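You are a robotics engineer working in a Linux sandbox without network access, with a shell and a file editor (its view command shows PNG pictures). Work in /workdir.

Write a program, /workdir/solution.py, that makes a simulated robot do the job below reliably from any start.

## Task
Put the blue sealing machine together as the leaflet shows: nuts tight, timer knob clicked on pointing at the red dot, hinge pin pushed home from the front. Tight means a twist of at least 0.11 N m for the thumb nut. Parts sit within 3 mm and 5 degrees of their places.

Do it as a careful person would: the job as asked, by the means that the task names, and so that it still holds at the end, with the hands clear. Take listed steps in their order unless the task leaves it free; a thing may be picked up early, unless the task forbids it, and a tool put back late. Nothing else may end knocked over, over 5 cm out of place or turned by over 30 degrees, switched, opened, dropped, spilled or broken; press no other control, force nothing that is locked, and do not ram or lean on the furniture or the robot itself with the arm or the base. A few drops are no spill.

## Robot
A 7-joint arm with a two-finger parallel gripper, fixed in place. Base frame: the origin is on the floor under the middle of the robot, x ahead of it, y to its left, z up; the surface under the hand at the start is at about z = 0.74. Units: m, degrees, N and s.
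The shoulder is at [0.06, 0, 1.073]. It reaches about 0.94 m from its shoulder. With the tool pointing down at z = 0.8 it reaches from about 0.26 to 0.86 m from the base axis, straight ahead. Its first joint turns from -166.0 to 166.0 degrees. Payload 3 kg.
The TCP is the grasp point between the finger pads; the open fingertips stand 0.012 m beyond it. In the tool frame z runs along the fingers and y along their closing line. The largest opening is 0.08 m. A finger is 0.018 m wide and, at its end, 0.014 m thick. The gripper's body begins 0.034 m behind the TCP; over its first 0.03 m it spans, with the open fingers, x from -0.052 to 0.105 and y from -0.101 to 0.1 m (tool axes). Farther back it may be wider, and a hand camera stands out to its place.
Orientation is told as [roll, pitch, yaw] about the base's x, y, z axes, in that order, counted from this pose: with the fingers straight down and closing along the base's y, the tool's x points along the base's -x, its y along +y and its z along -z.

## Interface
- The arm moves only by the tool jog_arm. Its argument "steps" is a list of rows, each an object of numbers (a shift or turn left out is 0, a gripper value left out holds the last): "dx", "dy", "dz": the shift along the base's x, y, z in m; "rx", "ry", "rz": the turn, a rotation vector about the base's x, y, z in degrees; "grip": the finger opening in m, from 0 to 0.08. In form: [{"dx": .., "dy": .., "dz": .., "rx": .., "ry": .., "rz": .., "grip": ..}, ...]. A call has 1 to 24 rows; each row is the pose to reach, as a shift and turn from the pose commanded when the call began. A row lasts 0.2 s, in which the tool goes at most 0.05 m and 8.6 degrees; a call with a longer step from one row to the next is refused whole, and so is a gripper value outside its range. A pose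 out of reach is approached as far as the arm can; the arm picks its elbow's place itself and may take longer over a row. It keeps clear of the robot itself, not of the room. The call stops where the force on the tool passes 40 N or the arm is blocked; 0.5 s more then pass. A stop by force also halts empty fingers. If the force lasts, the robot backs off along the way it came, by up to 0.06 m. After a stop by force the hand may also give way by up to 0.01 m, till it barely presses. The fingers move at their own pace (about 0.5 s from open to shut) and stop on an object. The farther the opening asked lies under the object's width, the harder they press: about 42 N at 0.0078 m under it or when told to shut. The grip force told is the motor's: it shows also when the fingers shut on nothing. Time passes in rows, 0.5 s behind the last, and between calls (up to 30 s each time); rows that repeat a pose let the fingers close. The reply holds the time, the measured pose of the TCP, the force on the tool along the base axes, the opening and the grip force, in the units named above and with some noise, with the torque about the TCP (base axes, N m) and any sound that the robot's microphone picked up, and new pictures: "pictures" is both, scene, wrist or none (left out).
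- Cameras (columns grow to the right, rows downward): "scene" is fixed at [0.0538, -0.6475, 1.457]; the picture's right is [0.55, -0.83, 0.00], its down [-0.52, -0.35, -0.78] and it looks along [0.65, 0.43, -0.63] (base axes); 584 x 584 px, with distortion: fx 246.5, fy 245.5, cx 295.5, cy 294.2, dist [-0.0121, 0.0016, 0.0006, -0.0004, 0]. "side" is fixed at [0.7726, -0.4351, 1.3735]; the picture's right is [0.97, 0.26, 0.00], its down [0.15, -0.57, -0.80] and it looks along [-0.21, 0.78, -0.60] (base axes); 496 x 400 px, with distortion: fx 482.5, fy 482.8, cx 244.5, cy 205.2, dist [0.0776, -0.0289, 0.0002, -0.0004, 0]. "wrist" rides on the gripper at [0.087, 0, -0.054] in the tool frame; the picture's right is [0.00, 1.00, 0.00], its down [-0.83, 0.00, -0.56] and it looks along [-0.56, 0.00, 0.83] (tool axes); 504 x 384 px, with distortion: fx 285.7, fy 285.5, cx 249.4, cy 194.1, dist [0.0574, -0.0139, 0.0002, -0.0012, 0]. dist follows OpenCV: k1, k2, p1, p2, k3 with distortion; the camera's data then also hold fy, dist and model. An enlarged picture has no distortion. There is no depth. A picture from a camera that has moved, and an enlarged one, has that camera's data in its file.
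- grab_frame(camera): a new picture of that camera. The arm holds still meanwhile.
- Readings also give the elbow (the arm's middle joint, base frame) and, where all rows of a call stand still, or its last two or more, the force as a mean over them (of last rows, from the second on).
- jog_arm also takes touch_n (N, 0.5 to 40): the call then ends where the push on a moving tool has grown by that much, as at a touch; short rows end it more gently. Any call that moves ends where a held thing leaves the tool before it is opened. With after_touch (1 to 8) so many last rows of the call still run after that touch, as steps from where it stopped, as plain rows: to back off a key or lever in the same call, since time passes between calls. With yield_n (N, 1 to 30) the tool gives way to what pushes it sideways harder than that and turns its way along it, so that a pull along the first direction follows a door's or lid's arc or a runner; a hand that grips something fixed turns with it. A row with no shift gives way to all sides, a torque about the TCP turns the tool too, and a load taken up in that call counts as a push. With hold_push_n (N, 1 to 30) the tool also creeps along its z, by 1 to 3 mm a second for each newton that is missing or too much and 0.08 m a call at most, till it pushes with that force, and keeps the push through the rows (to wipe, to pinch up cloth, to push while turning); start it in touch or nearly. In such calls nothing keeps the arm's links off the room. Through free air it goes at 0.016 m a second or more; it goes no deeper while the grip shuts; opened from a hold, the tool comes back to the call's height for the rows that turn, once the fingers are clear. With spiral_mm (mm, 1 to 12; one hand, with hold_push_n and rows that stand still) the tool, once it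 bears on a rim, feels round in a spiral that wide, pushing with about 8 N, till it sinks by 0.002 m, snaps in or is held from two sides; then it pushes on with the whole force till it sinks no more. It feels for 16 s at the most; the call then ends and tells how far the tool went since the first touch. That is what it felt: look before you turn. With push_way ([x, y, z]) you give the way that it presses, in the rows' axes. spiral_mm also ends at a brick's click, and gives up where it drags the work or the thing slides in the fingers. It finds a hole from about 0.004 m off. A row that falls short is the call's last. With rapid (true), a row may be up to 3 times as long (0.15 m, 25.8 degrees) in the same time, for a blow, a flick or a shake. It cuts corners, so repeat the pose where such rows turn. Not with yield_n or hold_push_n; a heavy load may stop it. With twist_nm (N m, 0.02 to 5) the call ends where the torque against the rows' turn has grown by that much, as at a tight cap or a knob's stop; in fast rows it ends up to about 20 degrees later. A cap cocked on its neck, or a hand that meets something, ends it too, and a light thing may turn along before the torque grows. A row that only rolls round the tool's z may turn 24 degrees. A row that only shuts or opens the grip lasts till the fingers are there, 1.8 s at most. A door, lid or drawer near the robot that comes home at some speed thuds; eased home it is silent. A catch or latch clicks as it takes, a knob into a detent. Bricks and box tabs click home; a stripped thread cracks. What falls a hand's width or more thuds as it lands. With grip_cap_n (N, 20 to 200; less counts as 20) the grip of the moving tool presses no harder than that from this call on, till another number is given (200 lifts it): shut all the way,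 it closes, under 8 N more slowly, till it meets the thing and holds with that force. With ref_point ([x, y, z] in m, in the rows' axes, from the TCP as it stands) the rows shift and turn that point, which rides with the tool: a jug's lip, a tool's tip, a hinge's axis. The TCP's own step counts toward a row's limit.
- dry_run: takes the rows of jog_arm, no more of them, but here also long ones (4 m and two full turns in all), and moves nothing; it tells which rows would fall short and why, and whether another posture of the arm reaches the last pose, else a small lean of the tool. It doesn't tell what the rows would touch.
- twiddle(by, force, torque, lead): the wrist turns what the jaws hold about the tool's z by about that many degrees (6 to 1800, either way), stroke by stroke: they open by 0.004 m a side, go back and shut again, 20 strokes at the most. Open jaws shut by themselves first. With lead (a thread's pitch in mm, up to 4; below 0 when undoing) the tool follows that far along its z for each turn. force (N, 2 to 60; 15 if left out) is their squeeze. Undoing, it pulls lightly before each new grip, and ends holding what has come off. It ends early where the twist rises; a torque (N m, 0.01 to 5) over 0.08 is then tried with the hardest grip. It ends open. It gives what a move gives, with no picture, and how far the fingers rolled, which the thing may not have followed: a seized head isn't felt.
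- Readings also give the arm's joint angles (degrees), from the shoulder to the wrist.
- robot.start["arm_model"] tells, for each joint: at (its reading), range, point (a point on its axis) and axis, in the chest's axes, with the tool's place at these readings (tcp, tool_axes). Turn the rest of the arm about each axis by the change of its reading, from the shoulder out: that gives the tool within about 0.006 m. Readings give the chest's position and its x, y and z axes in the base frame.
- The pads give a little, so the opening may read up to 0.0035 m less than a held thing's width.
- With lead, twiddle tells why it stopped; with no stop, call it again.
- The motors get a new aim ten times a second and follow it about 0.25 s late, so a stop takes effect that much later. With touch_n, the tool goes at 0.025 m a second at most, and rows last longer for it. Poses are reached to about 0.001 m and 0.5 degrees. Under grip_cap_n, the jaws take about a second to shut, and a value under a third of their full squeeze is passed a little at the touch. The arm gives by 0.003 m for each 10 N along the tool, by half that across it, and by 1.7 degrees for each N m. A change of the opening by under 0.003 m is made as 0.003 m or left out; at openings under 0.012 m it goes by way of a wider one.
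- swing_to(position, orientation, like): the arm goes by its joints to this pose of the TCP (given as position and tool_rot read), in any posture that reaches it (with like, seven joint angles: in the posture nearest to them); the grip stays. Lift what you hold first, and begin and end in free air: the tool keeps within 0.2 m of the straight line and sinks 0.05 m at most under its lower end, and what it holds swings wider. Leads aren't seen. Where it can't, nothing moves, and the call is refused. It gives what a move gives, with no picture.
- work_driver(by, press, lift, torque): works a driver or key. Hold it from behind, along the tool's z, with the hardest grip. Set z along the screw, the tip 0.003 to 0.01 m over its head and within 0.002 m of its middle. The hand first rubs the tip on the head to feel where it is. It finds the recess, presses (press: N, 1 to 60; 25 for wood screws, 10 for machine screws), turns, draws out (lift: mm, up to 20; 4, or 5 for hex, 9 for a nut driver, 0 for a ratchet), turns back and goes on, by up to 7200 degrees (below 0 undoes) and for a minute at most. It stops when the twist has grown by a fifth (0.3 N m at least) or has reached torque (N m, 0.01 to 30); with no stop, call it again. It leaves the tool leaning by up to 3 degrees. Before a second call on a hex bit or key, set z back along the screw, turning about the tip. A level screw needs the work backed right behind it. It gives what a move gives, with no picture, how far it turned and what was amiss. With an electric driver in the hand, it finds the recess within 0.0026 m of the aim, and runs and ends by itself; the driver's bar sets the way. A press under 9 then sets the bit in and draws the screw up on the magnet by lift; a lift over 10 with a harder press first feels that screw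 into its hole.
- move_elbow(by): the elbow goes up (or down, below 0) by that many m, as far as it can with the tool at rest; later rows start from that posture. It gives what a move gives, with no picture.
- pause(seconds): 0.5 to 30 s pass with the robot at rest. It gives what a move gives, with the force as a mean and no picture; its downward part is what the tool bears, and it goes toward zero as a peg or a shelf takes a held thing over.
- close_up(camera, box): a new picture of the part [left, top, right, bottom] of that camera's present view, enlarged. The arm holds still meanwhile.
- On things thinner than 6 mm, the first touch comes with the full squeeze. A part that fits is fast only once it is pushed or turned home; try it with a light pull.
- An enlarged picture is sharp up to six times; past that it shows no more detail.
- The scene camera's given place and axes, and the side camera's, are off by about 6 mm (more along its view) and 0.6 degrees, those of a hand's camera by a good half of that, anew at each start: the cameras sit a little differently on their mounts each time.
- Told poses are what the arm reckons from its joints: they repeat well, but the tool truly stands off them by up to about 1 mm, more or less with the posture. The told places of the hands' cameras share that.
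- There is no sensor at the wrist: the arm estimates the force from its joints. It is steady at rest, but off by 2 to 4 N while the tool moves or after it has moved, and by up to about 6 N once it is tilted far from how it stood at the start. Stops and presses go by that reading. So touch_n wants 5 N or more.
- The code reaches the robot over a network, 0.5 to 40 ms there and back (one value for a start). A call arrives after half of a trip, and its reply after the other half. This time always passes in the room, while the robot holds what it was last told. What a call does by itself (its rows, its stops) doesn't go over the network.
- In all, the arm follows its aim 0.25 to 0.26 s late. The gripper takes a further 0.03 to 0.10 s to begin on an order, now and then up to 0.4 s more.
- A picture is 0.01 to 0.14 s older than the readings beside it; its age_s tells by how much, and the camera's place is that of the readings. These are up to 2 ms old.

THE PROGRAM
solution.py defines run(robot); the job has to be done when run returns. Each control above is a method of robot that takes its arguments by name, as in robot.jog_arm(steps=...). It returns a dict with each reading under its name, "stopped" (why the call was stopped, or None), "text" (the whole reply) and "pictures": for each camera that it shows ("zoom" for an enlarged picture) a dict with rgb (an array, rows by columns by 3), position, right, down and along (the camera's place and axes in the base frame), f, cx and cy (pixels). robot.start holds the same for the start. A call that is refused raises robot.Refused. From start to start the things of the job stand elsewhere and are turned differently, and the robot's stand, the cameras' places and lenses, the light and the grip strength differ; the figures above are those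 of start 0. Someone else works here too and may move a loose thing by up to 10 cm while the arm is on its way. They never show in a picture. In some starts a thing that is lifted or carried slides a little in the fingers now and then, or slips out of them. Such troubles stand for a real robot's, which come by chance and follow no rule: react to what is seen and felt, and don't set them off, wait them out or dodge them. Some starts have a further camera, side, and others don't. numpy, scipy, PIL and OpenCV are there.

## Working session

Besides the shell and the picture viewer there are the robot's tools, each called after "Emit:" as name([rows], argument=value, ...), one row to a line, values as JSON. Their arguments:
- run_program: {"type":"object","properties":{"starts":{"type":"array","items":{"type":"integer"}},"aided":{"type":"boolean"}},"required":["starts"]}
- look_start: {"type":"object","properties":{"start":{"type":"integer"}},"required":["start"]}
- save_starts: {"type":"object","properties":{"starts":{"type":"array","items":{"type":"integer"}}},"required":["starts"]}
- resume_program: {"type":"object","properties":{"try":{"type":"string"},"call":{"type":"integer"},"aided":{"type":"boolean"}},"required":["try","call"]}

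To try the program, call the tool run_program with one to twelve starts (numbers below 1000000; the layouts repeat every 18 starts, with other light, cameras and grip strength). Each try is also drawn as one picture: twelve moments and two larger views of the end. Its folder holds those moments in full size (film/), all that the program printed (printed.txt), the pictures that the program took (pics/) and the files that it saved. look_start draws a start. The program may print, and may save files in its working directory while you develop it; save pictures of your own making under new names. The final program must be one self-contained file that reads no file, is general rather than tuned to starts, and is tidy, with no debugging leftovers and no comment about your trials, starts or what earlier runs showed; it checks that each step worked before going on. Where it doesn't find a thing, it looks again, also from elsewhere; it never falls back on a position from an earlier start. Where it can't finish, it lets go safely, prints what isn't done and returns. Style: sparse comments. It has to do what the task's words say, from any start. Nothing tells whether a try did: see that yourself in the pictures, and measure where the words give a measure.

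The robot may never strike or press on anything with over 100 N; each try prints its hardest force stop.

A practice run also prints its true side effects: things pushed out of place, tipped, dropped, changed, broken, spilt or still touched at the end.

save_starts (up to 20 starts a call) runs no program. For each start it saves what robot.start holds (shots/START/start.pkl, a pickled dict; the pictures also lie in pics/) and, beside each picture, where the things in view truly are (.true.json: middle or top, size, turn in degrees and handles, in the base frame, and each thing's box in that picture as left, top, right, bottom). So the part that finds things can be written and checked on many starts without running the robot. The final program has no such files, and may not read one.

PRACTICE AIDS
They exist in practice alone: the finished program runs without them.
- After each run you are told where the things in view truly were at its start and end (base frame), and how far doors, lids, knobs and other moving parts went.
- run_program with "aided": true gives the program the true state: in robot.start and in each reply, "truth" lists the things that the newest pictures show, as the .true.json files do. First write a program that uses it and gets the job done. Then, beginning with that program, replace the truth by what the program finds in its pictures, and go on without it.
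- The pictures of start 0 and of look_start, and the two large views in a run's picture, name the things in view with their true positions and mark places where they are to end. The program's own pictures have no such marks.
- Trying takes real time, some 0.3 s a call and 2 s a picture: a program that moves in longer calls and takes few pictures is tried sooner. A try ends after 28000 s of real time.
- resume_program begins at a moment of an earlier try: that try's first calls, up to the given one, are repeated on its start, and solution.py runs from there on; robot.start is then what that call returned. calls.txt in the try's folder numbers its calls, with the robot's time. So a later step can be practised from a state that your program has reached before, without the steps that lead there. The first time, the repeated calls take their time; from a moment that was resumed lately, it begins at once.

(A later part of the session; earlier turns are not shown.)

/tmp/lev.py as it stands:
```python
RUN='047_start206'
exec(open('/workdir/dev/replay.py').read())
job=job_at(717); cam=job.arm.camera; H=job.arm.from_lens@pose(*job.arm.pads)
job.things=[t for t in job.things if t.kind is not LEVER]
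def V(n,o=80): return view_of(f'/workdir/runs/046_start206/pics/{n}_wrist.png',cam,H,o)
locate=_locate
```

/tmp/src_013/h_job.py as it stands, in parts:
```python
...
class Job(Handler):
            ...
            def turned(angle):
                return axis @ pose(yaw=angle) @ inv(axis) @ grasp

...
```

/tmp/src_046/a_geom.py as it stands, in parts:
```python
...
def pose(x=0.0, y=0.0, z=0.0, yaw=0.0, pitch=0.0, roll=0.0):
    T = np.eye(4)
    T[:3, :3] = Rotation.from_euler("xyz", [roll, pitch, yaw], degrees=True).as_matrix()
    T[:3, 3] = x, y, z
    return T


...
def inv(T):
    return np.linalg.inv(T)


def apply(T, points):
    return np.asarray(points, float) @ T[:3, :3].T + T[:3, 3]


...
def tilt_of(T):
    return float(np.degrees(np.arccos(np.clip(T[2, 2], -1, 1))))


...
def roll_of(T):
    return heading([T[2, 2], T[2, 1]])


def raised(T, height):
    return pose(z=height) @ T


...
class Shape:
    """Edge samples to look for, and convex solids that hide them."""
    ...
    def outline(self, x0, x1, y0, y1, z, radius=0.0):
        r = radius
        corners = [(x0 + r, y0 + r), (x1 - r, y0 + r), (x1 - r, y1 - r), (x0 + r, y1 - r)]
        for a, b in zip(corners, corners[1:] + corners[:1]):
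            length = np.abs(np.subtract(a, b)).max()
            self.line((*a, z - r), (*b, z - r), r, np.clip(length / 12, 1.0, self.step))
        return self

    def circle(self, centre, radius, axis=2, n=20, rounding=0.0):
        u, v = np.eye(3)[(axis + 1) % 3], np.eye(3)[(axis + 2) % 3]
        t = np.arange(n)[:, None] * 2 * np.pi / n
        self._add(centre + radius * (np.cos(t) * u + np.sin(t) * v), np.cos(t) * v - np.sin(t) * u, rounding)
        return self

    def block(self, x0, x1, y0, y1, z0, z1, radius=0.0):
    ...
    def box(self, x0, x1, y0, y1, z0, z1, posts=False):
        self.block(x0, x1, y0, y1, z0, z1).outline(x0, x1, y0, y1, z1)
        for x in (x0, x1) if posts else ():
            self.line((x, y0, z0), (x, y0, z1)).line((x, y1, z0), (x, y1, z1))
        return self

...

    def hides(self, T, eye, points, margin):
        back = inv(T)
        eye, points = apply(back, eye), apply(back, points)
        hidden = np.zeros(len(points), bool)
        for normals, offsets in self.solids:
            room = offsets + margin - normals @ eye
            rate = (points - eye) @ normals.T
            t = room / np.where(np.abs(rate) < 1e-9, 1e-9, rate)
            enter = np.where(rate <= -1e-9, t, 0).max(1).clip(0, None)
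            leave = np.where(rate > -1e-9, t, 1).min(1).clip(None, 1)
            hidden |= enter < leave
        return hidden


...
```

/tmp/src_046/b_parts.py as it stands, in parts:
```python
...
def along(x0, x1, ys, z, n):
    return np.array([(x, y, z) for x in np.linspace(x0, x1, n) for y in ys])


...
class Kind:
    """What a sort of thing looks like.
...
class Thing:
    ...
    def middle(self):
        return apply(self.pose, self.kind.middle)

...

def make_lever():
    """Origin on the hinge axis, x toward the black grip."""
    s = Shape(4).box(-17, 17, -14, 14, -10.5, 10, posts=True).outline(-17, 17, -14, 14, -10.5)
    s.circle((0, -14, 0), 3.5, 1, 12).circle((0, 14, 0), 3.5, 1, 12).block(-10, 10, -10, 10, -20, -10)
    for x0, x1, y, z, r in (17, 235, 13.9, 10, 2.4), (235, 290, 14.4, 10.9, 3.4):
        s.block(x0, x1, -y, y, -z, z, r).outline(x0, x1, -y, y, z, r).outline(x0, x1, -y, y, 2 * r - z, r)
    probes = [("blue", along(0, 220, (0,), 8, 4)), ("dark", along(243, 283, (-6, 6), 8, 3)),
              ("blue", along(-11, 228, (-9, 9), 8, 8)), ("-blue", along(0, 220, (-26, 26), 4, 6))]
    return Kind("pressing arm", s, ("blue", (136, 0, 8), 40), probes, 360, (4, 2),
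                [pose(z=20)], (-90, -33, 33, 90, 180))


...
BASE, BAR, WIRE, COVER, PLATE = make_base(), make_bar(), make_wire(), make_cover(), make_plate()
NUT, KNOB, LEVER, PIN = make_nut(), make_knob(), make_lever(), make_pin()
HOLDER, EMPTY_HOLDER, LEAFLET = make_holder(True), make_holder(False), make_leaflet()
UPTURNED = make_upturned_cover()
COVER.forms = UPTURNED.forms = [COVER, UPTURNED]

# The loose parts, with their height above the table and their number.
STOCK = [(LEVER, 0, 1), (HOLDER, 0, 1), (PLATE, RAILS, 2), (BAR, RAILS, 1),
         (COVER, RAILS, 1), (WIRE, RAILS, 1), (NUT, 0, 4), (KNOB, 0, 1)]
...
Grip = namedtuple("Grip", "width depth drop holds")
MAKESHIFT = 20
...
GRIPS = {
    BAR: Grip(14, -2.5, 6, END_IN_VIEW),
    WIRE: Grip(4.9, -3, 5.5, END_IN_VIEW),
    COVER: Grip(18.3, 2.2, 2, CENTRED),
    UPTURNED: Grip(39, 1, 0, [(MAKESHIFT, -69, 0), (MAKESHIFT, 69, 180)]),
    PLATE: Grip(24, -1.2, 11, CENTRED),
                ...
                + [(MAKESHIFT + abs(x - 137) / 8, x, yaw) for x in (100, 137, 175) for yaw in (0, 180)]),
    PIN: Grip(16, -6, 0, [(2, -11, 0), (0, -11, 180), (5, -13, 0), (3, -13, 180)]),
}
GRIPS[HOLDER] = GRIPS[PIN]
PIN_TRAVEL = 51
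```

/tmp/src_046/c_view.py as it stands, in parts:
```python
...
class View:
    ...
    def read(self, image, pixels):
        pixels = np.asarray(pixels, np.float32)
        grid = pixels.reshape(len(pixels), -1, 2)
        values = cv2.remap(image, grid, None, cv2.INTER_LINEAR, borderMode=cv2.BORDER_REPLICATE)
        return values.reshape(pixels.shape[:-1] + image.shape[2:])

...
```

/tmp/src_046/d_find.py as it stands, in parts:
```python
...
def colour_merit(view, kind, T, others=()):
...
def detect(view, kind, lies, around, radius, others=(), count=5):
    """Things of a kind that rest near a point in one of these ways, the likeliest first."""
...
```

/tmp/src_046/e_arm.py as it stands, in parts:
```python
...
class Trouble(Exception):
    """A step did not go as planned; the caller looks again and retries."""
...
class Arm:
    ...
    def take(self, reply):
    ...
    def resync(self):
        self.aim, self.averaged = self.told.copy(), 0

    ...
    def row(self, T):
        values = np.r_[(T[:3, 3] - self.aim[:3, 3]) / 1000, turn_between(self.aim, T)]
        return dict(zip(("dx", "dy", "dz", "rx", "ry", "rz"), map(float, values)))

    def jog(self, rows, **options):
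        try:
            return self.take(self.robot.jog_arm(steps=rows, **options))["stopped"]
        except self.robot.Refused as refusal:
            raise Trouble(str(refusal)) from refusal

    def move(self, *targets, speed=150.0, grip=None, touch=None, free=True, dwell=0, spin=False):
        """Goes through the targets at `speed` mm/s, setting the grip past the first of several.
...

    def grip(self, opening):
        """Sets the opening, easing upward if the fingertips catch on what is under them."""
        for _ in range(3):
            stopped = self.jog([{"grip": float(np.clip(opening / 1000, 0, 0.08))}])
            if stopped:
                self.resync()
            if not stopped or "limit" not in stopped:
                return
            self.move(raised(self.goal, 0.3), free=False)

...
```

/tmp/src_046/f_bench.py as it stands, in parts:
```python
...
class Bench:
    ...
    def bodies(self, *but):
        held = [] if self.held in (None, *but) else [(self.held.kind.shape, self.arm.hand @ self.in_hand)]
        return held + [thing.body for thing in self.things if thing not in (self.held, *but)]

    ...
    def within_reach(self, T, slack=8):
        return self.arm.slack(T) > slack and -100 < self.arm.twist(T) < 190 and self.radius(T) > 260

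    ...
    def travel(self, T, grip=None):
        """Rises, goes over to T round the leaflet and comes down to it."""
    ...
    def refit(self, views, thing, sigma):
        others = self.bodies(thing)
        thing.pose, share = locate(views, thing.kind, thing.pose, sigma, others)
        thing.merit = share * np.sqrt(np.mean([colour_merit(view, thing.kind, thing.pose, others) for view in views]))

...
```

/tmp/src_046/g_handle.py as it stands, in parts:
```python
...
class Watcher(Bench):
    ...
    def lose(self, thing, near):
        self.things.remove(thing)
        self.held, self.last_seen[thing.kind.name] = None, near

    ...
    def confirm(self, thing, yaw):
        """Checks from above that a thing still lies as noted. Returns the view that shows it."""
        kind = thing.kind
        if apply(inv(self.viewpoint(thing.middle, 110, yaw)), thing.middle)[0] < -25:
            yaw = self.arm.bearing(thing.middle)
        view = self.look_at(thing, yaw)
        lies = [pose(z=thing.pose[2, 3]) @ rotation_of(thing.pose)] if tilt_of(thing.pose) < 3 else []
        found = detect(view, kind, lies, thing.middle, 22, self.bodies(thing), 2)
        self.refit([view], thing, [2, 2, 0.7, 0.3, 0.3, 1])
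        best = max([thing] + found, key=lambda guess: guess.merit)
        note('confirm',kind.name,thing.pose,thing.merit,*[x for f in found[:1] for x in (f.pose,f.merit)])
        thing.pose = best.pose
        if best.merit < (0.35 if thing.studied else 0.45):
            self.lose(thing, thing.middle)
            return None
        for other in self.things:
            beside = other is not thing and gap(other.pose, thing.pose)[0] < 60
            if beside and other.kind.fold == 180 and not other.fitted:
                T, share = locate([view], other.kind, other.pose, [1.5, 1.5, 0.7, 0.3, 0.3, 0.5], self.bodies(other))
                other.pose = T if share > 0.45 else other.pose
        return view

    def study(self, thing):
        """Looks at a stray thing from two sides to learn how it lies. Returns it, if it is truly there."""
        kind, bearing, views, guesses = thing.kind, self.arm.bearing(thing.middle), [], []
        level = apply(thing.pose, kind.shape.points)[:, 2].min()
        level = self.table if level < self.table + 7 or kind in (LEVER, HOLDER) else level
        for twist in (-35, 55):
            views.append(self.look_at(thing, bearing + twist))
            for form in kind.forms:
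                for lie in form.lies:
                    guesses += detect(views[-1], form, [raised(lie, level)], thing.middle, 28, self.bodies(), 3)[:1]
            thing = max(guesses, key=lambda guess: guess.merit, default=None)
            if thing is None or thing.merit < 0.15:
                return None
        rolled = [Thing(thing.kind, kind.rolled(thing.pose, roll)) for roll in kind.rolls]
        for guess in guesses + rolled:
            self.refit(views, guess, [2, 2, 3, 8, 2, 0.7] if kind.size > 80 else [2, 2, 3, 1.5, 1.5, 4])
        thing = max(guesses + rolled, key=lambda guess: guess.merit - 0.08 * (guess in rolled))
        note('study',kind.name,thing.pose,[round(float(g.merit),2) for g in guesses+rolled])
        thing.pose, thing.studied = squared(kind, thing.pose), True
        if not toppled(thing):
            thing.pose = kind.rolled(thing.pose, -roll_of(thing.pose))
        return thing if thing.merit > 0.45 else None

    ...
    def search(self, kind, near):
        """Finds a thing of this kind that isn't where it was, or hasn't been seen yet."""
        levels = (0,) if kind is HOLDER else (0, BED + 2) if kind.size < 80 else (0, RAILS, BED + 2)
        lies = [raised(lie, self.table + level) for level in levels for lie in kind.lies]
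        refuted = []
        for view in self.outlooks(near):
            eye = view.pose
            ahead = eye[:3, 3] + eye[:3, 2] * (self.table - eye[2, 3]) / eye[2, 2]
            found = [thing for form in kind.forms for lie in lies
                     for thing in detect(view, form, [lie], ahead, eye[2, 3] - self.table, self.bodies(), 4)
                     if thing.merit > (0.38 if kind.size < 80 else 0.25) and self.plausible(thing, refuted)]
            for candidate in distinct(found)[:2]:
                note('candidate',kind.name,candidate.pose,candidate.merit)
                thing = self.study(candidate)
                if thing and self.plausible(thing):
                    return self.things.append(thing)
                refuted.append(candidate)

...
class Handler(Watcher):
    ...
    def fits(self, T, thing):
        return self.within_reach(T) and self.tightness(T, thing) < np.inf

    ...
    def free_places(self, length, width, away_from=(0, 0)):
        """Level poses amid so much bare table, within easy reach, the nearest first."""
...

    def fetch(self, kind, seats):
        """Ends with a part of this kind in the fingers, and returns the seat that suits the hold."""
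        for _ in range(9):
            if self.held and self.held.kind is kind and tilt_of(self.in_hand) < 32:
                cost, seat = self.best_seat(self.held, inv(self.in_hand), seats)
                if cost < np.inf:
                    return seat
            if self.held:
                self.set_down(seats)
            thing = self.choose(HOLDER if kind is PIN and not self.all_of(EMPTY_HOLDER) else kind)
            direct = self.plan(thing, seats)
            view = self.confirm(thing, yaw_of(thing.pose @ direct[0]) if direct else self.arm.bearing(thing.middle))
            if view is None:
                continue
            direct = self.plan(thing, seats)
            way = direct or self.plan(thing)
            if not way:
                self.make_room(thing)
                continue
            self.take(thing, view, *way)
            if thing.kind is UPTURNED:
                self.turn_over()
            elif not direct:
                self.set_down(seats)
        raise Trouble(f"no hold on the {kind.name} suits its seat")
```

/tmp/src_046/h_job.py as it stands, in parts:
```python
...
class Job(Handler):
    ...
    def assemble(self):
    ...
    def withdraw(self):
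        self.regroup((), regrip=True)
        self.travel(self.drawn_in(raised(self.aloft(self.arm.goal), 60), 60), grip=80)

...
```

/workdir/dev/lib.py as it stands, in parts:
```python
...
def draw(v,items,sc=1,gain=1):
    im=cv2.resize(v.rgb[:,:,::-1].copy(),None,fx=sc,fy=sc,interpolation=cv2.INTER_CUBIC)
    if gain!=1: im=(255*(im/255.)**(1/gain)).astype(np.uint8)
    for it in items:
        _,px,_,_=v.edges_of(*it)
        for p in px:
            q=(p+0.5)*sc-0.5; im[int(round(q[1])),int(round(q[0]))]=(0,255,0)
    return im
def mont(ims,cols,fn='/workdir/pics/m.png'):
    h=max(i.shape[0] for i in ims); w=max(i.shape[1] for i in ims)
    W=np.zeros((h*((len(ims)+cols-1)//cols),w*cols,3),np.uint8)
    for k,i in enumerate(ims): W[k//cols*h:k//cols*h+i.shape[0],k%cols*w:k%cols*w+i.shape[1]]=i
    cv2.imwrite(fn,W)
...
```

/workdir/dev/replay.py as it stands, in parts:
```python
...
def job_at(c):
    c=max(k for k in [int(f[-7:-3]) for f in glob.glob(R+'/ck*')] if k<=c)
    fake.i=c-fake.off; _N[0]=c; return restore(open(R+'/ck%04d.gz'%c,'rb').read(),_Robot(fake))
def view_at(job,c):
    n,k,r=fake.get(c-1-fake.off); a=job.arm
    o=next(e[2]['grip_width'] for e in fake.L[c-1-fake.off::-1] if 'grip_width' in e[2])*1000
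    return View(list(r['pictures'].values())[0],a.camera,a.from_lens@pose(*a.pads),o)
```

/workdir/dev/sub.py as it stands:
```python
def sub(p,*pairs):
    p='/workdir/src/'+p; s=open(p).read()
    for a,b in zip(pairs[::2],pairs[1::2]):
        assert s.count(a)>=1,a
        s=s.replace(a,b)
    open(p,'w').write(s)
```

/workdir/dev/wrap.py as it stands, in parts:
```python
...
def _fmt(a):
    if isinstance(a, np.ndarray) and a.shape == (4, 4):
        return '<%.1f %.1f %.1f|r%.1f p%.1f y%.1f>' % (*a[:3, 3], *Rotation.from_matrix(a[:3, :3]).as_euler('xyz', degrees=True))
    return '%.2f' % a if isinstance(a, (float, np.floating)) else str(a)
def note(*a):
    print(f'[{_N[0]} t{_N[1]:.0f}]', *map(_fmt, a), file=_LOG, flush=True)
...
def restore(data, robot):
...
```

```bash
cd /workdir && python - <<'P'
exec(open('dev/sub.py').read())
sub('b_parts.py','''def make_lever():
    """Origin on the hinge axis, x toward the black grip."""
    s = Shape(4).box(-17, 17, -14, 14, -10.5, 10, posts=True).outline(-17, 17, -14, 14, -10.5)
    s.circle((0, -14, 0), 3.5, 1, 12).circle((0, 14, 0), 3.5, 1, 12).block(-10, 10, -10, 10, -20, -10)
    for x0, x1, y, z, r in (17, 235, 13.9, 10, 2.4), (235, 290, 14.4, 10.9, 3.4):
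        s.block(x0, x1, -y, y, -z, z, r).outline(x0, x1, -y, y, z, r).outline(x0, x1, -y, y, 2 * r - z, r)
    probes = [("blue", along(0, 220, (0,), 8, 4)), ("dark", along(243, 283, (-6, 6), 8, 3)),
              ("blue", along(-11, 228, (-9, 9), 8, 8)), ("-blue", along(0, 220, (-26, 26), 4, 6))]
    return Kind("pressing arm", s, ("blue", (136, 0, 8), 40), probes, 360, (4, 2),
                [pose(z=20)], (-90, -33, 33, 90, 180))
''','''def lever_body():
    """Origin on the hinge axis, x toward the black grip."""
    s = Shape(4).box(-17, 17, -14, 14, -10.5, 10, posts=True).outline(-17, 17, -14, 14, -10.5)
    s.circle((0, -14, 0), 3.5, 1, 12).circle((0, 14, 0), 3.5, 1, 12).block(-10, 10, -10, 10, -20, -10)
    for x0, x1, y, z, r in (17, 235, 13.9, 10, 2.4), (235, 290, 14.4, 10.9, 3.4):
        s.block(x0, x1, -y, y, -z, z, r).outline(x0, x1, -y, y, z, r).outline(x0, x1, -y, y, 2 * r - z, r)
    return s


def make_lever():
    probes = [("blue", along(0, 220, (0,), 8, 4)), ("dark", along(243, 283, (-6, 6), 8, 3)),
              ("blue", along(-11, 228, (-9, 9), 8, 8)), ("-blue", along(0, 220, (-26, 26), 4, 6))]
    return Kind("pressing arm", lever_body(), ("blue", (136, 0, 8), 40), probes, 360, (4, 2), [pose(z=20)], (-33, 33))


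def make_fallen_lever(roll):
    """On its side or back, where its foot and its rubber pad show; z is up as it lies."""
    s = lever_body().box(68, 222, -6, 6, -15, -10).outline(68, 222, -6, 6, -15)
    for x0, x1, y in (-11, 11, 14), (68, 222, 4.5):
        s.block(x0, x1, -y, y, -19.5, -10.5).outline(x0, x1, -y, y, -19.5)
    top = 10.3 if roll == 180 else 14.3
    blue = along(20, 56, (-6, 6), top, 3) if roll == 180 else along(10, 228, (-5, 5), top, 8)
    pad = apply(pose(roll=roll), along(76, 214, (3 * np.sin(np.radians(roll)),), -18, 10))
    probes = [("blue", blue), ("dark", along(243, 283, (-5, 5), top, 3)), ("grey", pad),
              ("-blue", along(20, 220, (-26, 26), 4, 6))]
    kind = Kind("pressing arm", s.turned(pose(roll=roll)), ("blue", (40, 0, top), 40), probes, 360, (3, 1),
                [pose(z=top)])
    kind.middle[1:] = 0
    return kind
''','''COVER.forms = UPTURNED.forms = [COVER, UPTURNED]
''','''COVER.forms = UPTURNED.forms = [COVER, UPTURNED]
PAD_LEFT, PAD_RIGHT, PAD_UP = (make_fallen_lever(roll) for roll in (90, -90, 180))
LEVER.forms = PAD_LEFT.forms = PAD_RIGHT.forms = PAD_UP.forms = [LEVER, PAD_LEFT, PAD_RIGHT, PAD_UP]
''','''    PIN: Grip(16,''','''    PAD_LEFT: Grip(20.8, 6.3, 0, [(MAKESHIFT, 137, 0), (MAKESHIFT, 137, 180)]),
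    PAD_UP: Grip(12, 13, 0, [(MAKESHIFT, 137, 0), (MAKESHIFT, 137, 180)]),
    PIN: Grip(16,''','''GRIPS[HOLDER] = GRIPS[PIN]
PIN_TRAVEL = 51
''','''GRIPS[HOLDER], GRIPS[PAD_RIGHT] = GRIPS[PIN], GRIPS[PAD_LEFT]
PIN_TRAVEL = 51

# For the fallen pressing arm: the y of the edges that it may roll over, and how the hand rises as it follows.
TRIPS = {
    PAD_LEFT: ((15.9,), (0, 0.5, 1.5, 3.5, 6, 8)),
    PAD_RIGHT: ((-15.9,), (0, 0.5, 1.5, 3.5, 6, 8)),
    PAD_UP: ((14.2, -14.2), (0, 0, -0.3, -1, -2, -2)),
}
''')
sub('a_geom.py','''    def hides(self, T''','''    def turned(self, T):
        self.points, self.tangents = apply(T, self.points), apply(T, self.tangents)
        self.solids = [(apply(T, normals), offsets) for normals, offsets in self.solids]
        return self

    def hides(self, T''')
sub('g_handle.py','kind in (LEVER, HOLDER) else level','kind in (*LEVER.forms, HOLDER) else level',
'''        rolled = [Thing(thing.kind, kind.rolled(thing.pose, roll)) for roll in kind.rolls]
''','''        thing = max(guesses, key=lambda guess: (bool(guess.kind.rolls), guess.merit))
        rolled = [Thing(thing.kind, thing.kind.rolled(thing.pose, roll)) for roll in thing.kind.rolls]
''','thing.pose = kind.rolled(thing.pose, -roll_of(thing.pose))','thing.pose = thing.kind.rolled(thing.pose, -roll_of(thing.pose))',
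'''        lies = [raised(lie, self.table + level) for level in levels for lie in kind.lies]
''','''        lies = [(form, raised(lie, self.table + level)) for form in kind.forms for level in levels for lie in form.lies]
''','for form in kind.forms for lie in lies\n','for form, lie in lies\n')
P
cat > /tmp/t1.py <<'P'
exec(open('/tmp/lev.py').read())
import time
names=['up','L','R','back']
def study(ns,near):
    views=[V(n) for n in ns]; out=[]
    for v in views:
        for k,form in enumerate(LEVER.forms):
            t0=time.time()
            for g in detect(v,form,[raised(form.lies[0],job.table)],np.array(near,float),28,job.bodies(),3)[:1]:
                m=g.merit; job.refit(views,g,[2,2,3,8,2,.7]); out.append(g)
                print(ns,names[k],round(float(m),2),round(float(g.merit),2),_fmt(g.pose),g.middle,[round(float(colour_merit(w,form,g.pose,job.bodies())),2) for w in views],round(time.time()-t0,1))
    g=max(out,key=lambda g:g.merit)
    return [draw(v,[g.body],1.3,1.3) for v in views]
mont(study((764,767),(559,272))+study((802,804),(548,276)),2)
P
python /tmp/t1.py; ls runs/046_start206/pics | grep wrist | awk -F_ '$1>755 && $1<810 {printf $1" "}'
```

```text
(764, 767) up 0.41 0.38 <500.3 395.7 758.5|r-4.6 p0.3 y-69.5> [547.36 269.37 757.49] [0.62, 0.56] 0.8
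(764, 767) L 0.07 0.06 <524.2 325.9 754.2|r-1.7 p-1.6 y-70.6> [568.91 198.77 757.95] [0.12, 0.0] 0.6
(764, 767) R 0.09 0.04 <538.2 280.1 755.3|r1.8 p0.7 y-62.8> [599.78 160.16 753.57] [0.12, 0.07] 0.6
(764, 767) back 0.05 0.03 <541.3 288.1 754.3|r-3.4 p1.6 y-69.5> [588.51 161.86 750.54] [0.1, 0.1] 0.7
(764, 767) up 0.55 0.38 <500.2 396.1 758.0|r-4.7 p0.3 y-69.6> [547.29 269.77 757.01] [0.62, 0.57] 0.6
(764, 767) L 0.03 0.02 <555.3 284.7 753.5|r-5.4 p-0.7 y-78.9> [581.14 152.38 755.24] [0.04, 0.04] 0.8
(764, 767) R 0.0 0.03 <523.9 306.5 763.5|r-0.4 p3.6 y-64.5> [581.91 185.1  755.02] [0.05, 0.0] 0.9
(764, 767) back 0.0 0.01 <533.3 306.2 749.9|r21.2 p-1.5 y-70.6> [578.17 179.08 753.49] [0.04, 0.0] 0.7
(802, 804) up 0.19 0.19 <579.1 404.0 757.8|r-6.1 p-0.5 y-102.5> [549.88 272.39 758.75] [0.16, 0.12] 0.6
(802, 804) L 0.07 0.04 <552.3 222.8 758.5|r4.4 p0.9 y83.8> [566.85 356.75 756.32] [0.06, 0.0] 0.9
(802, 804) R 0.11 0.1 <540.5 214.3 761.6|r7.6 p2.6 y81.1> [561.37 347.34 755.54] [0.2, 0.0] 1.0
(802, 804) back 0.04 0.02 <542.0 222.6 747.9|r3.0 p-1.4 y85.9> [551.55 357.05 751.35] [0.02, 0.0] 0.9
(802, 804) up 0.3 0.21 <578.2 404.1 755.9|r-3.8 p-1.0 y-102.2> [549.61 272.43 757.93] [0.17, 0.12] 0.5
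(802, 804) L 0.09 0.03 <566.7 322.8 767.2|r5.3 p5.3 y-106.8> [527.87 194.32 754.63] [0.0, 0.03] 0.9
(802, 804) R 0.07 0.09 <535.2 248.0 746.5|r-0.8 p-4.2 y73.8> [572.77 377.13 756.42] [0.06, 0.09] 0.9
(802, 804) back 0.11 0.06 <568.1 323.0 758.0|r4.3 p3.0 y-106.7> [529.48 194.01 750.82] [0.0, 0.11] 1.0
756 756 760 760 762 762 764 764 767 767 769 769 779 779 781 781 783 783 785 785 787 787 798 798 800 800 802 802 804 804 807 807 809 809 
```

```bash
cd /workdir && python - <<'P'
exec(open('dev/sub.py').read())
s=open('src/b_parts.py').read()
a=s.index('    top = 10.3 if'); b=s.index('    kind.middle[1:] = 0')
sub('b_parts.py',s[a:b],'''    lying = pose(roll=roll)
    half, colour, top, flank = (10.3, "grey", 18, 11) if roll == 180 else (14.3, "blue", 13, 5)
    probes = [(colour, along(76, 214, (0,), top, 4)), ("dark", along(243, 283, (-5, 5), half, 3)),
              ("grey", apply(lying, along(76, 214, (3 * lying[2, 1],), -18, 10))),
              ("blue", along(-5, 228, (-flank, flank), half, 8)), ("-blue", along(20, 220, (-26, 26), 4, 6))]
    kind = Kind("pressing arm", s.turned(lying), (colour, (136, 0, top), 40), probes, 360, (3, 1), [pose(z=half)])
''')
P
python /tmp/t1.py
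```

```text
(764, 767) up 0.41 0.38 <500.3 395.7 758.5|r-4.6 p0.3 y-69.5> [547.36 269.37 757.49] [0.62, 0.56] 0.8
(764, 767) L 0.82 0.84 <497.5 394.5 755.3|r-0.4 p-0.1 y-69.6> [544.44 268.16 755.51] [0.97, 1.0] 0.9
(764, 767) R 0.0 0.15 <499.5 397.0 754.0|r9.8 p-0.2 y-69.7> [546.26 270.52 754.39] [0.0, 0.18] 0.9
(764, 767) back 0.0 0.0 <501.3 396.7 749.9|r-2.0 p0.2 y-69.3> [548.8  270.6  749.48] [0.0, 0.0] 1.0
(764, 767) up 0.55 0.38 <500.2 396.1 758.0|r-4.7 p0.3 y-69.6> [547.29 269.77 757.01] [0.62, 0.57] 0.6
(764, 767) L 0.8 0.83 <497.5 394.5 755.4|r-0.4 p-0.1 y-69.6> [544.45 268.14 755.5 ] [0.97, 1.0] 0.9
(764, 767) R 0.06 0.04 <497.6 394.5 755.4|r-0.4 p-0.0 y-69.6> [544.53 268.15 755.5 ] [0.0, 0.02] 0.9
(764, 767) back 0.0 0.0 <503.1 393.2 747.5|r-2.8 p-1.3 y-69.8> [549.74 266.77 750.41] [0.0, 0.0] 1.0
(802, 804) up 0.19 0.19 <579.1 404.0 757.8|r-6.1 p-0.5 y-102.5> [549.88 272.39 758.75] [0.16, 0.12] 0.5
(802, 804) L 0.0 0.0 <521.3 130.8 756.9|r-5.9 p-0.6 y77.1> [551.41 262.14 758.39] [0.0, 0.0] 0.7
(802, 804) R 0.05 0.07 <582.8 434.8 751.9|r14.5 p-2.2 y-101.5> [555.92 302.82 757.14] [0.04, 0.09] 0.8
(802, 804) back 0.77 0.67 <576.6 407.8 749.8|r-1.7 p-0.7 y-102.5> [547.59 276.18 751.48] [0.87, 1.0] 1.0
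(802, 804) up 0.3 0.21 <578.2 404.1 755.9|r-3.8 p-1.0 y-102.2> [549.61 272.43 757.93] [0.17, 0.12] 0.5
(802, 804) L 0.0 0.0 <516.6 112.1 754.6|r-6.9 p-1.5 y76.8> [547.33 243.27 758.26] [0.0, 0.0] 0.7
(802, 804) R 0.07 0.03 <583.6 394.4 761.4|r10.2 p2.1 y-103.8> [551.36 263.57 756.38] [0.01, 0.02] 0.7
(802, 804) back 0.64 0.59 <576.9 407.6 750.6|r-1.7 p-0.5 y-102.5> [547.66 276.04 751.78] [0.86, 1.0] 0.9
```

View /workdir/pics/m.png

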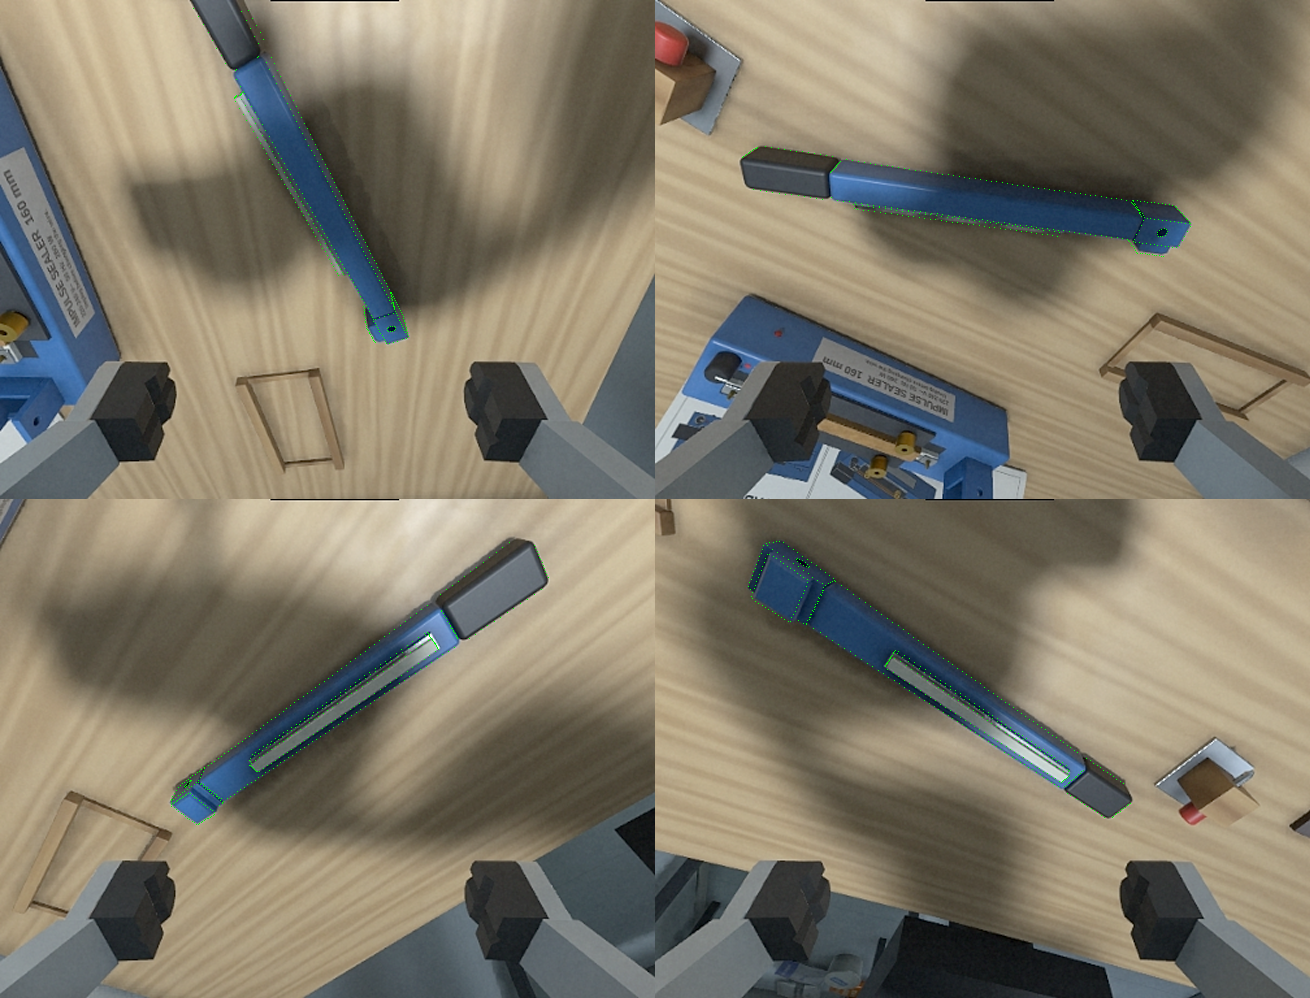

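```bash
cd /workdir && grep "roll" runs/056_start206/log.txt | cut -c1-200; python - <<'P'
exec(open('dev/sub.py').read())
s=open('src/b_parts.py').read()
a=s.index('# For the fallen pressing arm')
sub('b_parts.py',s[a:],'''# For the fallen pressing arm: the y of the edges that it may roll over, how far the hand can tip it,
# and how the hand rises as it follows on.
TRIPS = {
    PAD_LEFT: ((15.9,), 35, (0, 0.5, 1.5, 3.5, 6, 8)),
    PAD_RIGHT: ((-15.9,), 35, (0, 0.5, 1.5, 3.5, 6, 8)),
    PAD_UP: ((14.2, -14.2), 37, (0, 0, -0.3, -1, -2, -2)),
}
''','PAD_UP: Grip(12, 13,','PAD_UP: Grip(12, 13.5,')
sub('e_arm.py','''    def grip(self, opening):
''','''    def loosen(self, shifts, openings):
        """Opens the fingers step by step while the hand goes through these shifts."""
        self.jog([dict(self.row(pose(*shift) @ self.aim), grip=opening / 1000)
                  for shift, opening in zip(shifts, openings)])
        note('loosen',self.reply['stopped'],self.force,self.opening)
        self.resync()

    def grip(self, opening):
''')
sub('g_handle.py','''        found = detect(view, kind, lies, thing.middle, 22, self.bodies(thing), 2)
''','''        found = detect(view, kind, lies, thing.middle, 22, self.bodies(thing), 2)
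        for form in TRIPS if kind is LEVER else ():
            found += detect(view, form, [raised(form.lies[0], self.table)], thing.middle, 28, self.bodies(thing), 1)
''','''        thing.pose = best.pose
''','''        thing.kind, thing.pose = best.kind, best.pose
''',"for f in found[:1] for x","for f in found for x",
'''    def fetch(self, kind, seats):
''','''    def roll_over(self):
        """Tips the fallen pressing arm onto one edge and drags it along the table, so that it trips over that edge."""
        arm, thing = self.arm, self.held
        edges, tip, rises = TRIPS[thing.kind]
        for place, edge in product(islice(self.free_places(330, 90), 300), edges):
            side, hold = np.sign(edge), pose(0, -edge) @ thing.kind.lies[0] @ inv(self.in_hand)
            onward = side * place[:3, 1]
            way = [place @ pose(-137, -20 * side, height, roll=-side * angle) @ hold
                   for angle, height in ((0, 30), (tip, 7), (tip, -2))]
            swept = way[:2] + [pose(*length * onward) @ way[1] for length in (25, 50, 70)]
            if all(self.within_reach(T, 25) and self.fits(T, thing) for T in swept):
                note('roll over',place,edge,self.in_hand)
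                self.travel(way[0])
                arm.move(way[1], speed=40, free=False)
                arm.move(way[2], speed=6, touch=6, free=False)
                note('down',inv(way[2])@arm.hand,arm.force)
                shifts = [8 * k * onward + [0, 0, rise] for k, rise in enumerate(rises, 1)]
                arm.loosen(shifts, [0, 0] + [arm.opening + more for more in (4, 8, 12, 16)])
                self.lose(thing, place[:3, 3])
                arm.move(pose(*3 * onward) @ arm.goal @ pose(z=30), speed=30, free=False)
                return
        raise Trouble(f"there is no room to roll the {thing.kind.name} over")

    def fetch(self, kind, seats):
''','''            elif not direct:
''','''            elif thing.kind in TRIPS and tilt_of(self.in_hand) < 4:
                self.roll_over()
            elif not direct:
''')
P
cat > /tmp/expc2.py <<'P'
def run(robot):
    import base64
    j=restore(base64.b64decode(_D),robot); j.arm.take(robot.start); j.arm.resync(); _N[0]=744
    j.assemble(); j.withdraw()
P
cat /tmp/blob.py /tmp/expc2.py > /tmp/exp.py; dev/mk.sh /tmp/exp.py | cut -c1-300
```

```text
[750 t907] roll at False <0.1 -0.0 0.2|r-0.1 p-0.2 y-0.2> [-1.   1.9  1.2]
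[751 t908] roll grip 20.60 <0.1 -0.0 0.6|r-0.1 p-0.2 y0.2> [-0.4  1.9  2.4]
[753 t910] roll up 20.60
[753 t910] roll room 2.67
[755 t913] roll down True -0.31 [-1.9  1.8  2.3] 20.60
[757 t915] roll open None [-2.1  1.4 -0.3] 37.00
```

Emit:
resume_program(try="046_start206", call=744)

```text
start 206: the program ran to its end; ended at 1253 s after 156 calls; force stops 0; side effects: none; picture: runs/059_start206/film.png
truly, at the start (base frame, m): sealer base middle [0.799, 0.281, 0.788], turned -97.0 degrees; insulating bar middle [0.609, 0.618, 0.754], turned 4.0 degrees; heating wire middle [0.615, 0.527, 0.753], turned 4.0 degrees; wire cover middle [0.612, 0.572, 0.756], turned 4.0 degrees; clamp plate middle [0.606, 0.661, 0.753], turned 4.0 degrees; clamp plate middle [0.618, 0.487, 0.753], turned 4.0 degrees; pressing arm middle [0.637, 0.286, 0.755], turned -70.0 degrees; hinge pin middle [0.564, 0.074, 0.767], turned -101.0 degrees; thumb nut middle [0.665, 0.098, 0.747], turned 92.0 degrees; thumb nut middle [0.682, -0.025, 0.747], turned 137.0 degrees; thumb nut middle [0.723, 0.076, 0.747], turned 102.0 degrees; thumb nut middle [0.626, 0.106, 0.747], turned 103.0 degrees; timer knob middle [0.822, 0.041, 0.748], turned -9.0 degrees
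truly, at the end (base frame, m): sealer base middle [0.794, 0.281, 0.788], turned -98.0 degrees; insulating bar middle [0.79, 0.261, 0.8], turned 82.0 degrees; heating wire middle [0.79, 0.262, 0.804], turned 82.0 degrees; wire cover middle [0.79, 0.262, 0.802], turned 82.0 degrees; clamp plate middle [0.766, 0.264, 0.801], turned 82.0 degrees; clamp plate middle [0.815, 0.257, 0.801], turned 82.0 degrees; pressing arm middle [0.792, 0.27, 0.822], turned -98.0 degrees; hinge pin middle [0.807, 0.406, 0.825], turned -98.0 degrees; thumb nut middle [0.774, 0.319, 0.81], turned 55.0 degrees; thumb nut middle [0.824, 0.312, 0.81], turned 148.0 degrees; thumb nut middle [0.758, 0.21, 0.81], turned 72.0 degrees; thumb nut middle [0.808, 0.203, 0.81], turned 75.0 degrees; timer knob middle [0.746, 0.155, 0.807], turned -96.0 degrees; sealer leaflet middle [0.974, 0.319, 0.873], turned -90.0 degrees; parts rest middle [0.612, 0.573, 0.746], turned -86.0 degrees; pin block middle [0.564, 0.074, 0.761], turned -101.0 degrees
```

```bash
cd /workdir && grep -v "refit" runs/059_start206/log.txt | cut -c1-260
```

```text
[744 t0] STEP 2 pressing arm
[746 t927] confirm pressing arm <588.1 413.1 761.0|r0.0 p-0.0 y-69.8> 0.00
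[748 t931] candidate pressing arm <577.0 406.1 751.1|r-0.0 p-0.0 y-102.5> 0.26
[752 t947] study pressing arm <577.3 407.2 750.6|r0.3 p-0.2 y-102.6> [0.3, 0.03, 0.0, 0.65, 0.21, 0.0, 0.06, 0.65, 0.15, 0.12]
[754 t955] confirm pressing arm <577.4 407.3 750.5|r-0.0 p-0.3 y-102.6> 0.80 <577.5 407.1 749.9|r0.0 p-0.3 y-102.6> 0.80
[757 t959]    take arm <577.4 407.4 751.7|r-0.4 p-0.1 y-102.6> moved <-0.1 -0.0 1.1|r-0.4 p0.2 y0.0> 0.73
[757 t959]    take arm <577.3 407.4 751.7|r-0.4 p-0.1 y-102.6> moved <-0.0 -0.1 0.0|r-0.1 p-0.0 y0.0> 0.70
[760 t963] take pressing arm hold <137.0 -0.0 24.1|r0.0 p0.0 y180.0> 0 err <0.3 0.3 -0.5|r-0.1 p0.1 y0.0> 11.40 42.20 slack 238.19
[760 t963] roll over <550.0 275.0 741.3|r0.0 p0.0 y119.3> -14.20 <136.7 -0.0 -23.4|r-0.1 p0.1 y180.0>
[764 t975] down <0.2 -1.5 2.0|r0.2 p0.1 y0.1> [-1.6  1.6  3.7]
[765 t976] loosen None [-3.1  2.3  1.7] 27.40
[768 t983] candidate pressing arm <618.0 155.9 755.3|r-0.0 p-0.0 y117.6> 0.82
[772 t1002] study pressing arm <618.3 155.6 755.5|r0.1 p-0.1 y117.7> [0.54, 0.0, 0.66, 0.0, 0.54, 0.0, 0.63, 0.07, 0.45, 0.4]
[774 t1011] confirm pressing arm <618.0 155.8 755.3|r0.0 p-0.1 y117.7> 0.81 <618.1 155.8 755.2|r0.0 p-0.1 y117.7> 0.80
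[777 t1016]    take arm <618.7 155.5 754.3|r0.2 p-0.2 y117.7> moved <-0.6 -0.5 -1.0|r0.2 p-0.1 y0.0> 0.74
[777 t1016]    take arm <618.7 155.5 754.2|r0.2 p-0.2 y117.7> moved <-0.0 0.0 -0.1|r0.0 p-0.0 y-0.0> 0.38
[780 t1020] take pressing arm hold <137.0 0.0 16.9|r0.0 p0.0 y-0.0> 0 err <-0.1 -0.7 1.2|r-0.3 p-0.0 y-0.1> 20.60 41.70 slack 230.21
[780 t1020] roll over <550.0 275.0 741.3|r0.0 p0.0 y-15.7> -15.90 <-136.9 -0.3 -18.0|r0.3 p0.0 y0.1>
[784 t1032] down <0.3 -0.1 -0.2|r-0.0 p0.2 y-0.1> [ 1.   1.6 -0.8]
[785 t1034] loosen None [1.9 1.8 0.4] 36.80
[788 t1038] candidate pressing arm <425.6 335.6 755.5|r-0.0 p-0.0 y-15.6> 0.63
[792 t1058] study pressing arm <425.5 335.7 756.0|r1.0 p-0.2 y-15.7> [0.59, 0.09, 0.48, 0.0, 0.6, 0.0, 0.7, 0.01, 0.47, 0.21]
[794 t1067] confirm pressing arm <425.3 335.3 755.8|r0.0 p-0.2 y-15.6> 0.70 <425.4 335.3 755.5|r0.0 p-0.1 y-15.6> 0.71
[797 t1071]    take arm <425.3 335.3 755.8|r-0.1 p-0.3 y-15.6> moved <-0.1 0.0 0.3|r-0.1 p-0.2 y-0.0> 0.63
[797 t1071]    take arm <425.3 335.5 755.9|r-0.2 p-0.3 y-15.7> moved <-0.0 0.2 0.1|r-0.0 p0.0 y-0.1> 0.25
[797 t1071] TROUBLE the pressing arm doesn't show as it should
[797 t1071] STEP 2 pressing arm
[800 t1078] candidate pressing arm <425.3 335.4 755.8|r-0.0 p0.0 y-15.5> 0.60
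[804 t1097] study pressing arm <426.5 335.3 756.4|r2.8 p-0.0 y-15.6> [0.58, 0.12, 0.61, 0.0, 0.6, 0.0, 0.61, 0.01, 0.49, 0.19]
[806 t1106] confirm pressing arm <425.5 335.1 756.2|r0.0 p-0.0 y-15.6> 0.78 <425.5 335.3 755.8|r0.0 p-0.0 y-15.6> 0.78
[809 t1110]    take arm <425.0 335.6 757.0|r-0.1 p-0.0 y-15.7> moved <-0.5 0.1 1.2|r-0.1 p-0.0 y-0.1> 0.57
[809 t1110]    take arm <425.0 335.6 757.1|r-0.1 p-0.0 y-15.7> moved <-0.0 -0.0 0.1|r-0.0 p0.0 y0.0> 0.32
[812 t1113] take pressing arm hold <137.0 0.0 16.9|r0.0 p0.0 y-0.0> 0 err <0.1 -0.4 -0.3|r0.1 p0.0 y0.2> 20.60 42.30 slack 218.71
[812 t1113] roll over <550.0 300.0 741.3|r0.0 p0.0 y76.5> -15.90 <-137.1 0.5 -16.7|r-0.1 p-0.0 y-0.2>
[815 t1123] down <0.3 0.4 1.3|r0.1 p0.5 y-0.2> [1.3 0.6 3.2]
[816 t1125] loosen None [0.8 1.8 1.2] 36.60
[819 t1130] candidate pressing arm <508.9 169.7 761.5|r-0.0 p0.0 y77.4> 0.50
[823 t1149] study pressing arm <512.1 168.9 763.1|r-31.8 p1.0 y77.1> [0.72, 0.04, 0.04, 0.0, 0.66, 0.0, 0.03, 0.0, 0.87, 0.5]
[825 t1158] confirm pressing arm <512.4 168.7 763.1|r-31.8 p1.0 y77.1> 0.90 <511.7 169.3 755.8|r-0.0 p0.0 y77.3> 0.00 <511.2 167.8 755.1|r-0.0 p0.0 y77.5> 0.31 <515.7 165.1 751.3|r0.0 p-0.0 y77.5> 0.00
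[828 t1162]    take arm <512.3 168.7 764.3|r-32.0 p1.1 y77.0> moved <-0.0 -0.6 1.1|r-0.2 p0.2 y-0.0> 0.94
[828 t1162]    take arm <512.3 168.7 764.6|r-32.1 p1.2 y77.0> moved <-0.0 -0.1 0.2|r-0.0 p0.0 y0.0> 0.98
[831 t1166] take pressing arm hold <134.8 0.5 -1.5|r22.8 p0.0 y0.0> 0 err <-0.3 0.0 -0.1|r-0.0 p0.1 y0.2> 33.10 42.10 slack 243.75
[831 t1166] set down <549.4 300.4 763.4|r22.8 p-0.0 y31.7> <435.1 229.6 765.0|r0.0 p0.0 y31.5>
[838 t1183] confirm pressing arm <434.6 228.9 761.1|r0.0 p-0.1 y31.3> 0.94 <434.6 228.9 761.0|r0.0 p-0.0 y31.3> 0.95 <438.5 226.6 755.4|r-0.0 p0.0 y31.2> 0.16 <433.9 233.8 755.2|r0.0 p0.0 y31.3> 0.16 <445.3 235.6 751.6|r0.0 p0.0 y31.6> 0.00
[841 t1186]    take arm <435.0 229.5 761.1|r0.0 p0.0 y31.3> moved <0.7 0.3 0.1|r0.0 p0.0 y-0.0> 0.57
[841 t1186]    take arm <435.0 229.7 761.1|r0.0 p0.0 y31.3> moved <0.0 0.2 0.0|r-0.0 p-0.0 y-0.1> 0.84
[844 t1189] take pressing arm hold <163.0 -0.0 5.6|r0.0 p0.0 y180.0> 0 err <0.1 0.0 -0.1|r0.1 p0.1 y0.3> 27.70 41.90 slack 194.84
[855 t1200] lined <-0.2 0.3 0.0|r-0.2 p-0.1 y-0.0> slack 39.17
[859 t1204] lay 0 0.20 <-0.7 0.3 -0.0|r-0.2 p-0.1 y-0.0> [-0.6  1.7 -0.5] None
[863 t1207]    misplacement arm <808.8 400.3 829.1|r0.0 p0.0 y-97.9> moved <3.5 -0.5 1.8|r-0.0 p0.0 y0.1> 0.95
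[863 t1207] INSPECT pressing arm <3.5 -0.5 1.8|r-0.0 p0.0 y0.1> 0.95
[866 t1211]    misplacement arm <809.4 403.8 827.2|r-0.0 p0.0 y-98.0> moved <-0.0 -0.1 0.0|r-0.0 p0.0 y-0.0> 0.93
[866 t1211] INSPECT pressing arm <-0.0 -0.1 0.0|r-0.0 p0.0 y-0.0> 0.93
[866 t1211] STEP 1 hinge pin
[869 t1216] confirm pin block <547.8 75.1 768.1|r0.0 p-0.1 y-11.3> 0.81 <548.0 75.1 767.7|r0.0 p-0.0 y-11.3> 0.84 <534.9 75.6 768.3|r0.0 p-0.0 y-175.3> 0.17
[872 t1219]    take block <547.9 75.4 768.0|r-0.6 p0.0 y-11.6> moved <-0.1 0.3 0.3|r-0.7 p0.0 y-0.4> 0.83
[872 t1219]    take block <547.8 75.4 768.0|r-0.7 p0.0 y-11.6> moved <-0.1 0.0 0.1|r-0.1 p0.0 y-0.0> 0.87
[875 t1223] take pin block hold <-12.0 0.0 4.5|r-0.0 p-12.0 y0.0> 0 err <-0.3 -0.3 0.2|r-0.0 p0.1 y-0.0> 14.60 42.20 slack 344.21
[876 t1226] drawn [-0.5  1.2  0.8]
[887 t1233] lined <-0.2 -0.2 -0.3|r-0.2 p-0.3 y-0.2> slack 51.44
[889 t1238] pin in 0 <-17.2 0.3 -0.3|r0.0 p0.2 y-0.1> [-1.3  1.2  1.6]
[893 t1246] touch <764.6 410.6 831.3|r-0.2 p-11.1 y-9.3> [-1.4  0.9  2. ]
[894 t1248] pushed <-24.8 0.7 3.9|r-0.2 p-11.2 y-0.6> [-1.5  3.4  0.8] True
[898 t1250]    misplacement pin <789.8 407.1 827.5|r0.0 p-0.0 y-8.4> moved <0.4 0.7 -0.3|r0.0 p0.0 y0.1> 0.97
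[898 t1250] INSPECT hinge pin <0.4 0.7 -0.3|r0.0 p0.0 y0.1> 0.97
[900 t1253] end 372.61 113.04
```

```bash
cd /workdir && ls runs/059_start206/*.jpg | tr '\n' ' '; cat > /tmp/t2.py <<'P'
RUN='059_start206'
exec(open('/workdir/dev/replay.py').read())
locate=_locate
job=job_at(744); job.things=[t for t in job.things if t.kind is not LEVER]
ims=[]
for c,T in ((796,pose(425.3,335.3,755.6,-15.6)),(776,pose(618.3,155.6,755.5,117.7)),(802,pose(425.3,335.3,755.6,-15.6)),(804,pose(425.3,335.3,755.6,-15.6))):
    v=view_at(job,c); T,s=locate([v],PAD_RIGHT,T,[1,1,1,.3,.3,.5]); print(c,_fmt(T),s,colour_merit(v,PAD_RIGHT,T))
    ims.append(draw(v,[(PAD_RIGHT.shape,T)],1.6,1.4))
mont(ims,2)
P
python /tmp/t2.py
```

```text
runs/059_start206/v0746_arm.jpg runs/059_start206/v0752_arm.jpg runs/059_start206/v0754_arm.jpg runs/059_start206/v0757_arm.jpg runs/059_start206/v0772_arm.jpg runs/059_start206/v0774_arm.jpg runs/059_start206/v0777_arm.jpg runs/059_start206/v0792_arm.jpg runs/059_start206/v0794_arm.jpg runs/059_start206/v0797_arm.jpg runs/059_start206/v0804_arm.jpg runs/059_start206/v0806_arm.jpg runs/059_start206/v0809_arm.jpg runs/059_start206/v0823_arm.jpg runs/059_start206/v0825_arm.jpg runs/059_start206/v0828_arm.jpg runs/059_start206/v0838_arm.jpg runs/059_start206/v0841_arm.jpg runs/059_start206/v0849_arm.jpg runs/059_start206/v0849_base.jpg runs/059_start206/v0853_arm.jpg runs/059_start206/v0853_base.jpg runs/059_start206/v0859_arm.jpg runs/059_start206/v0863_arm.jpg runs/059_start206/v0863_base.jpg runs/059_start206/v0866_arm.jpg runs/059_start206/v0866_base.jpg runs/059_start206/v0869_block.jpg runs/059_start206/v0872_block.jpg runs/059_start206/v0881_base.jpg runs/059_start206/v0881_pin.jpg runs/059_start206/v0886_base.jpg runs/059_start206/v0886_pin.jpg runs/059_start206/v0898_base.jpg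 runs/059_start206/v0898_pin.jpg 796 <424.9 335.1 755.6|r0.0 p-0.0 y-15.5> 0.6460699922592372 0.9285714
776 <618.8 155.4 755.4|r0.0 p-0.0 y117.7> 0.3790626287886772 0.8320557
802 <425.3 335.0 755.6|r0.0 p0.0 y-15.5> 0.8212868079243097 0.966679
804 <425.6 335.5 755.5|r-0.0 p-0.0 y-15.6> 0.6292625050514017 1.0
```

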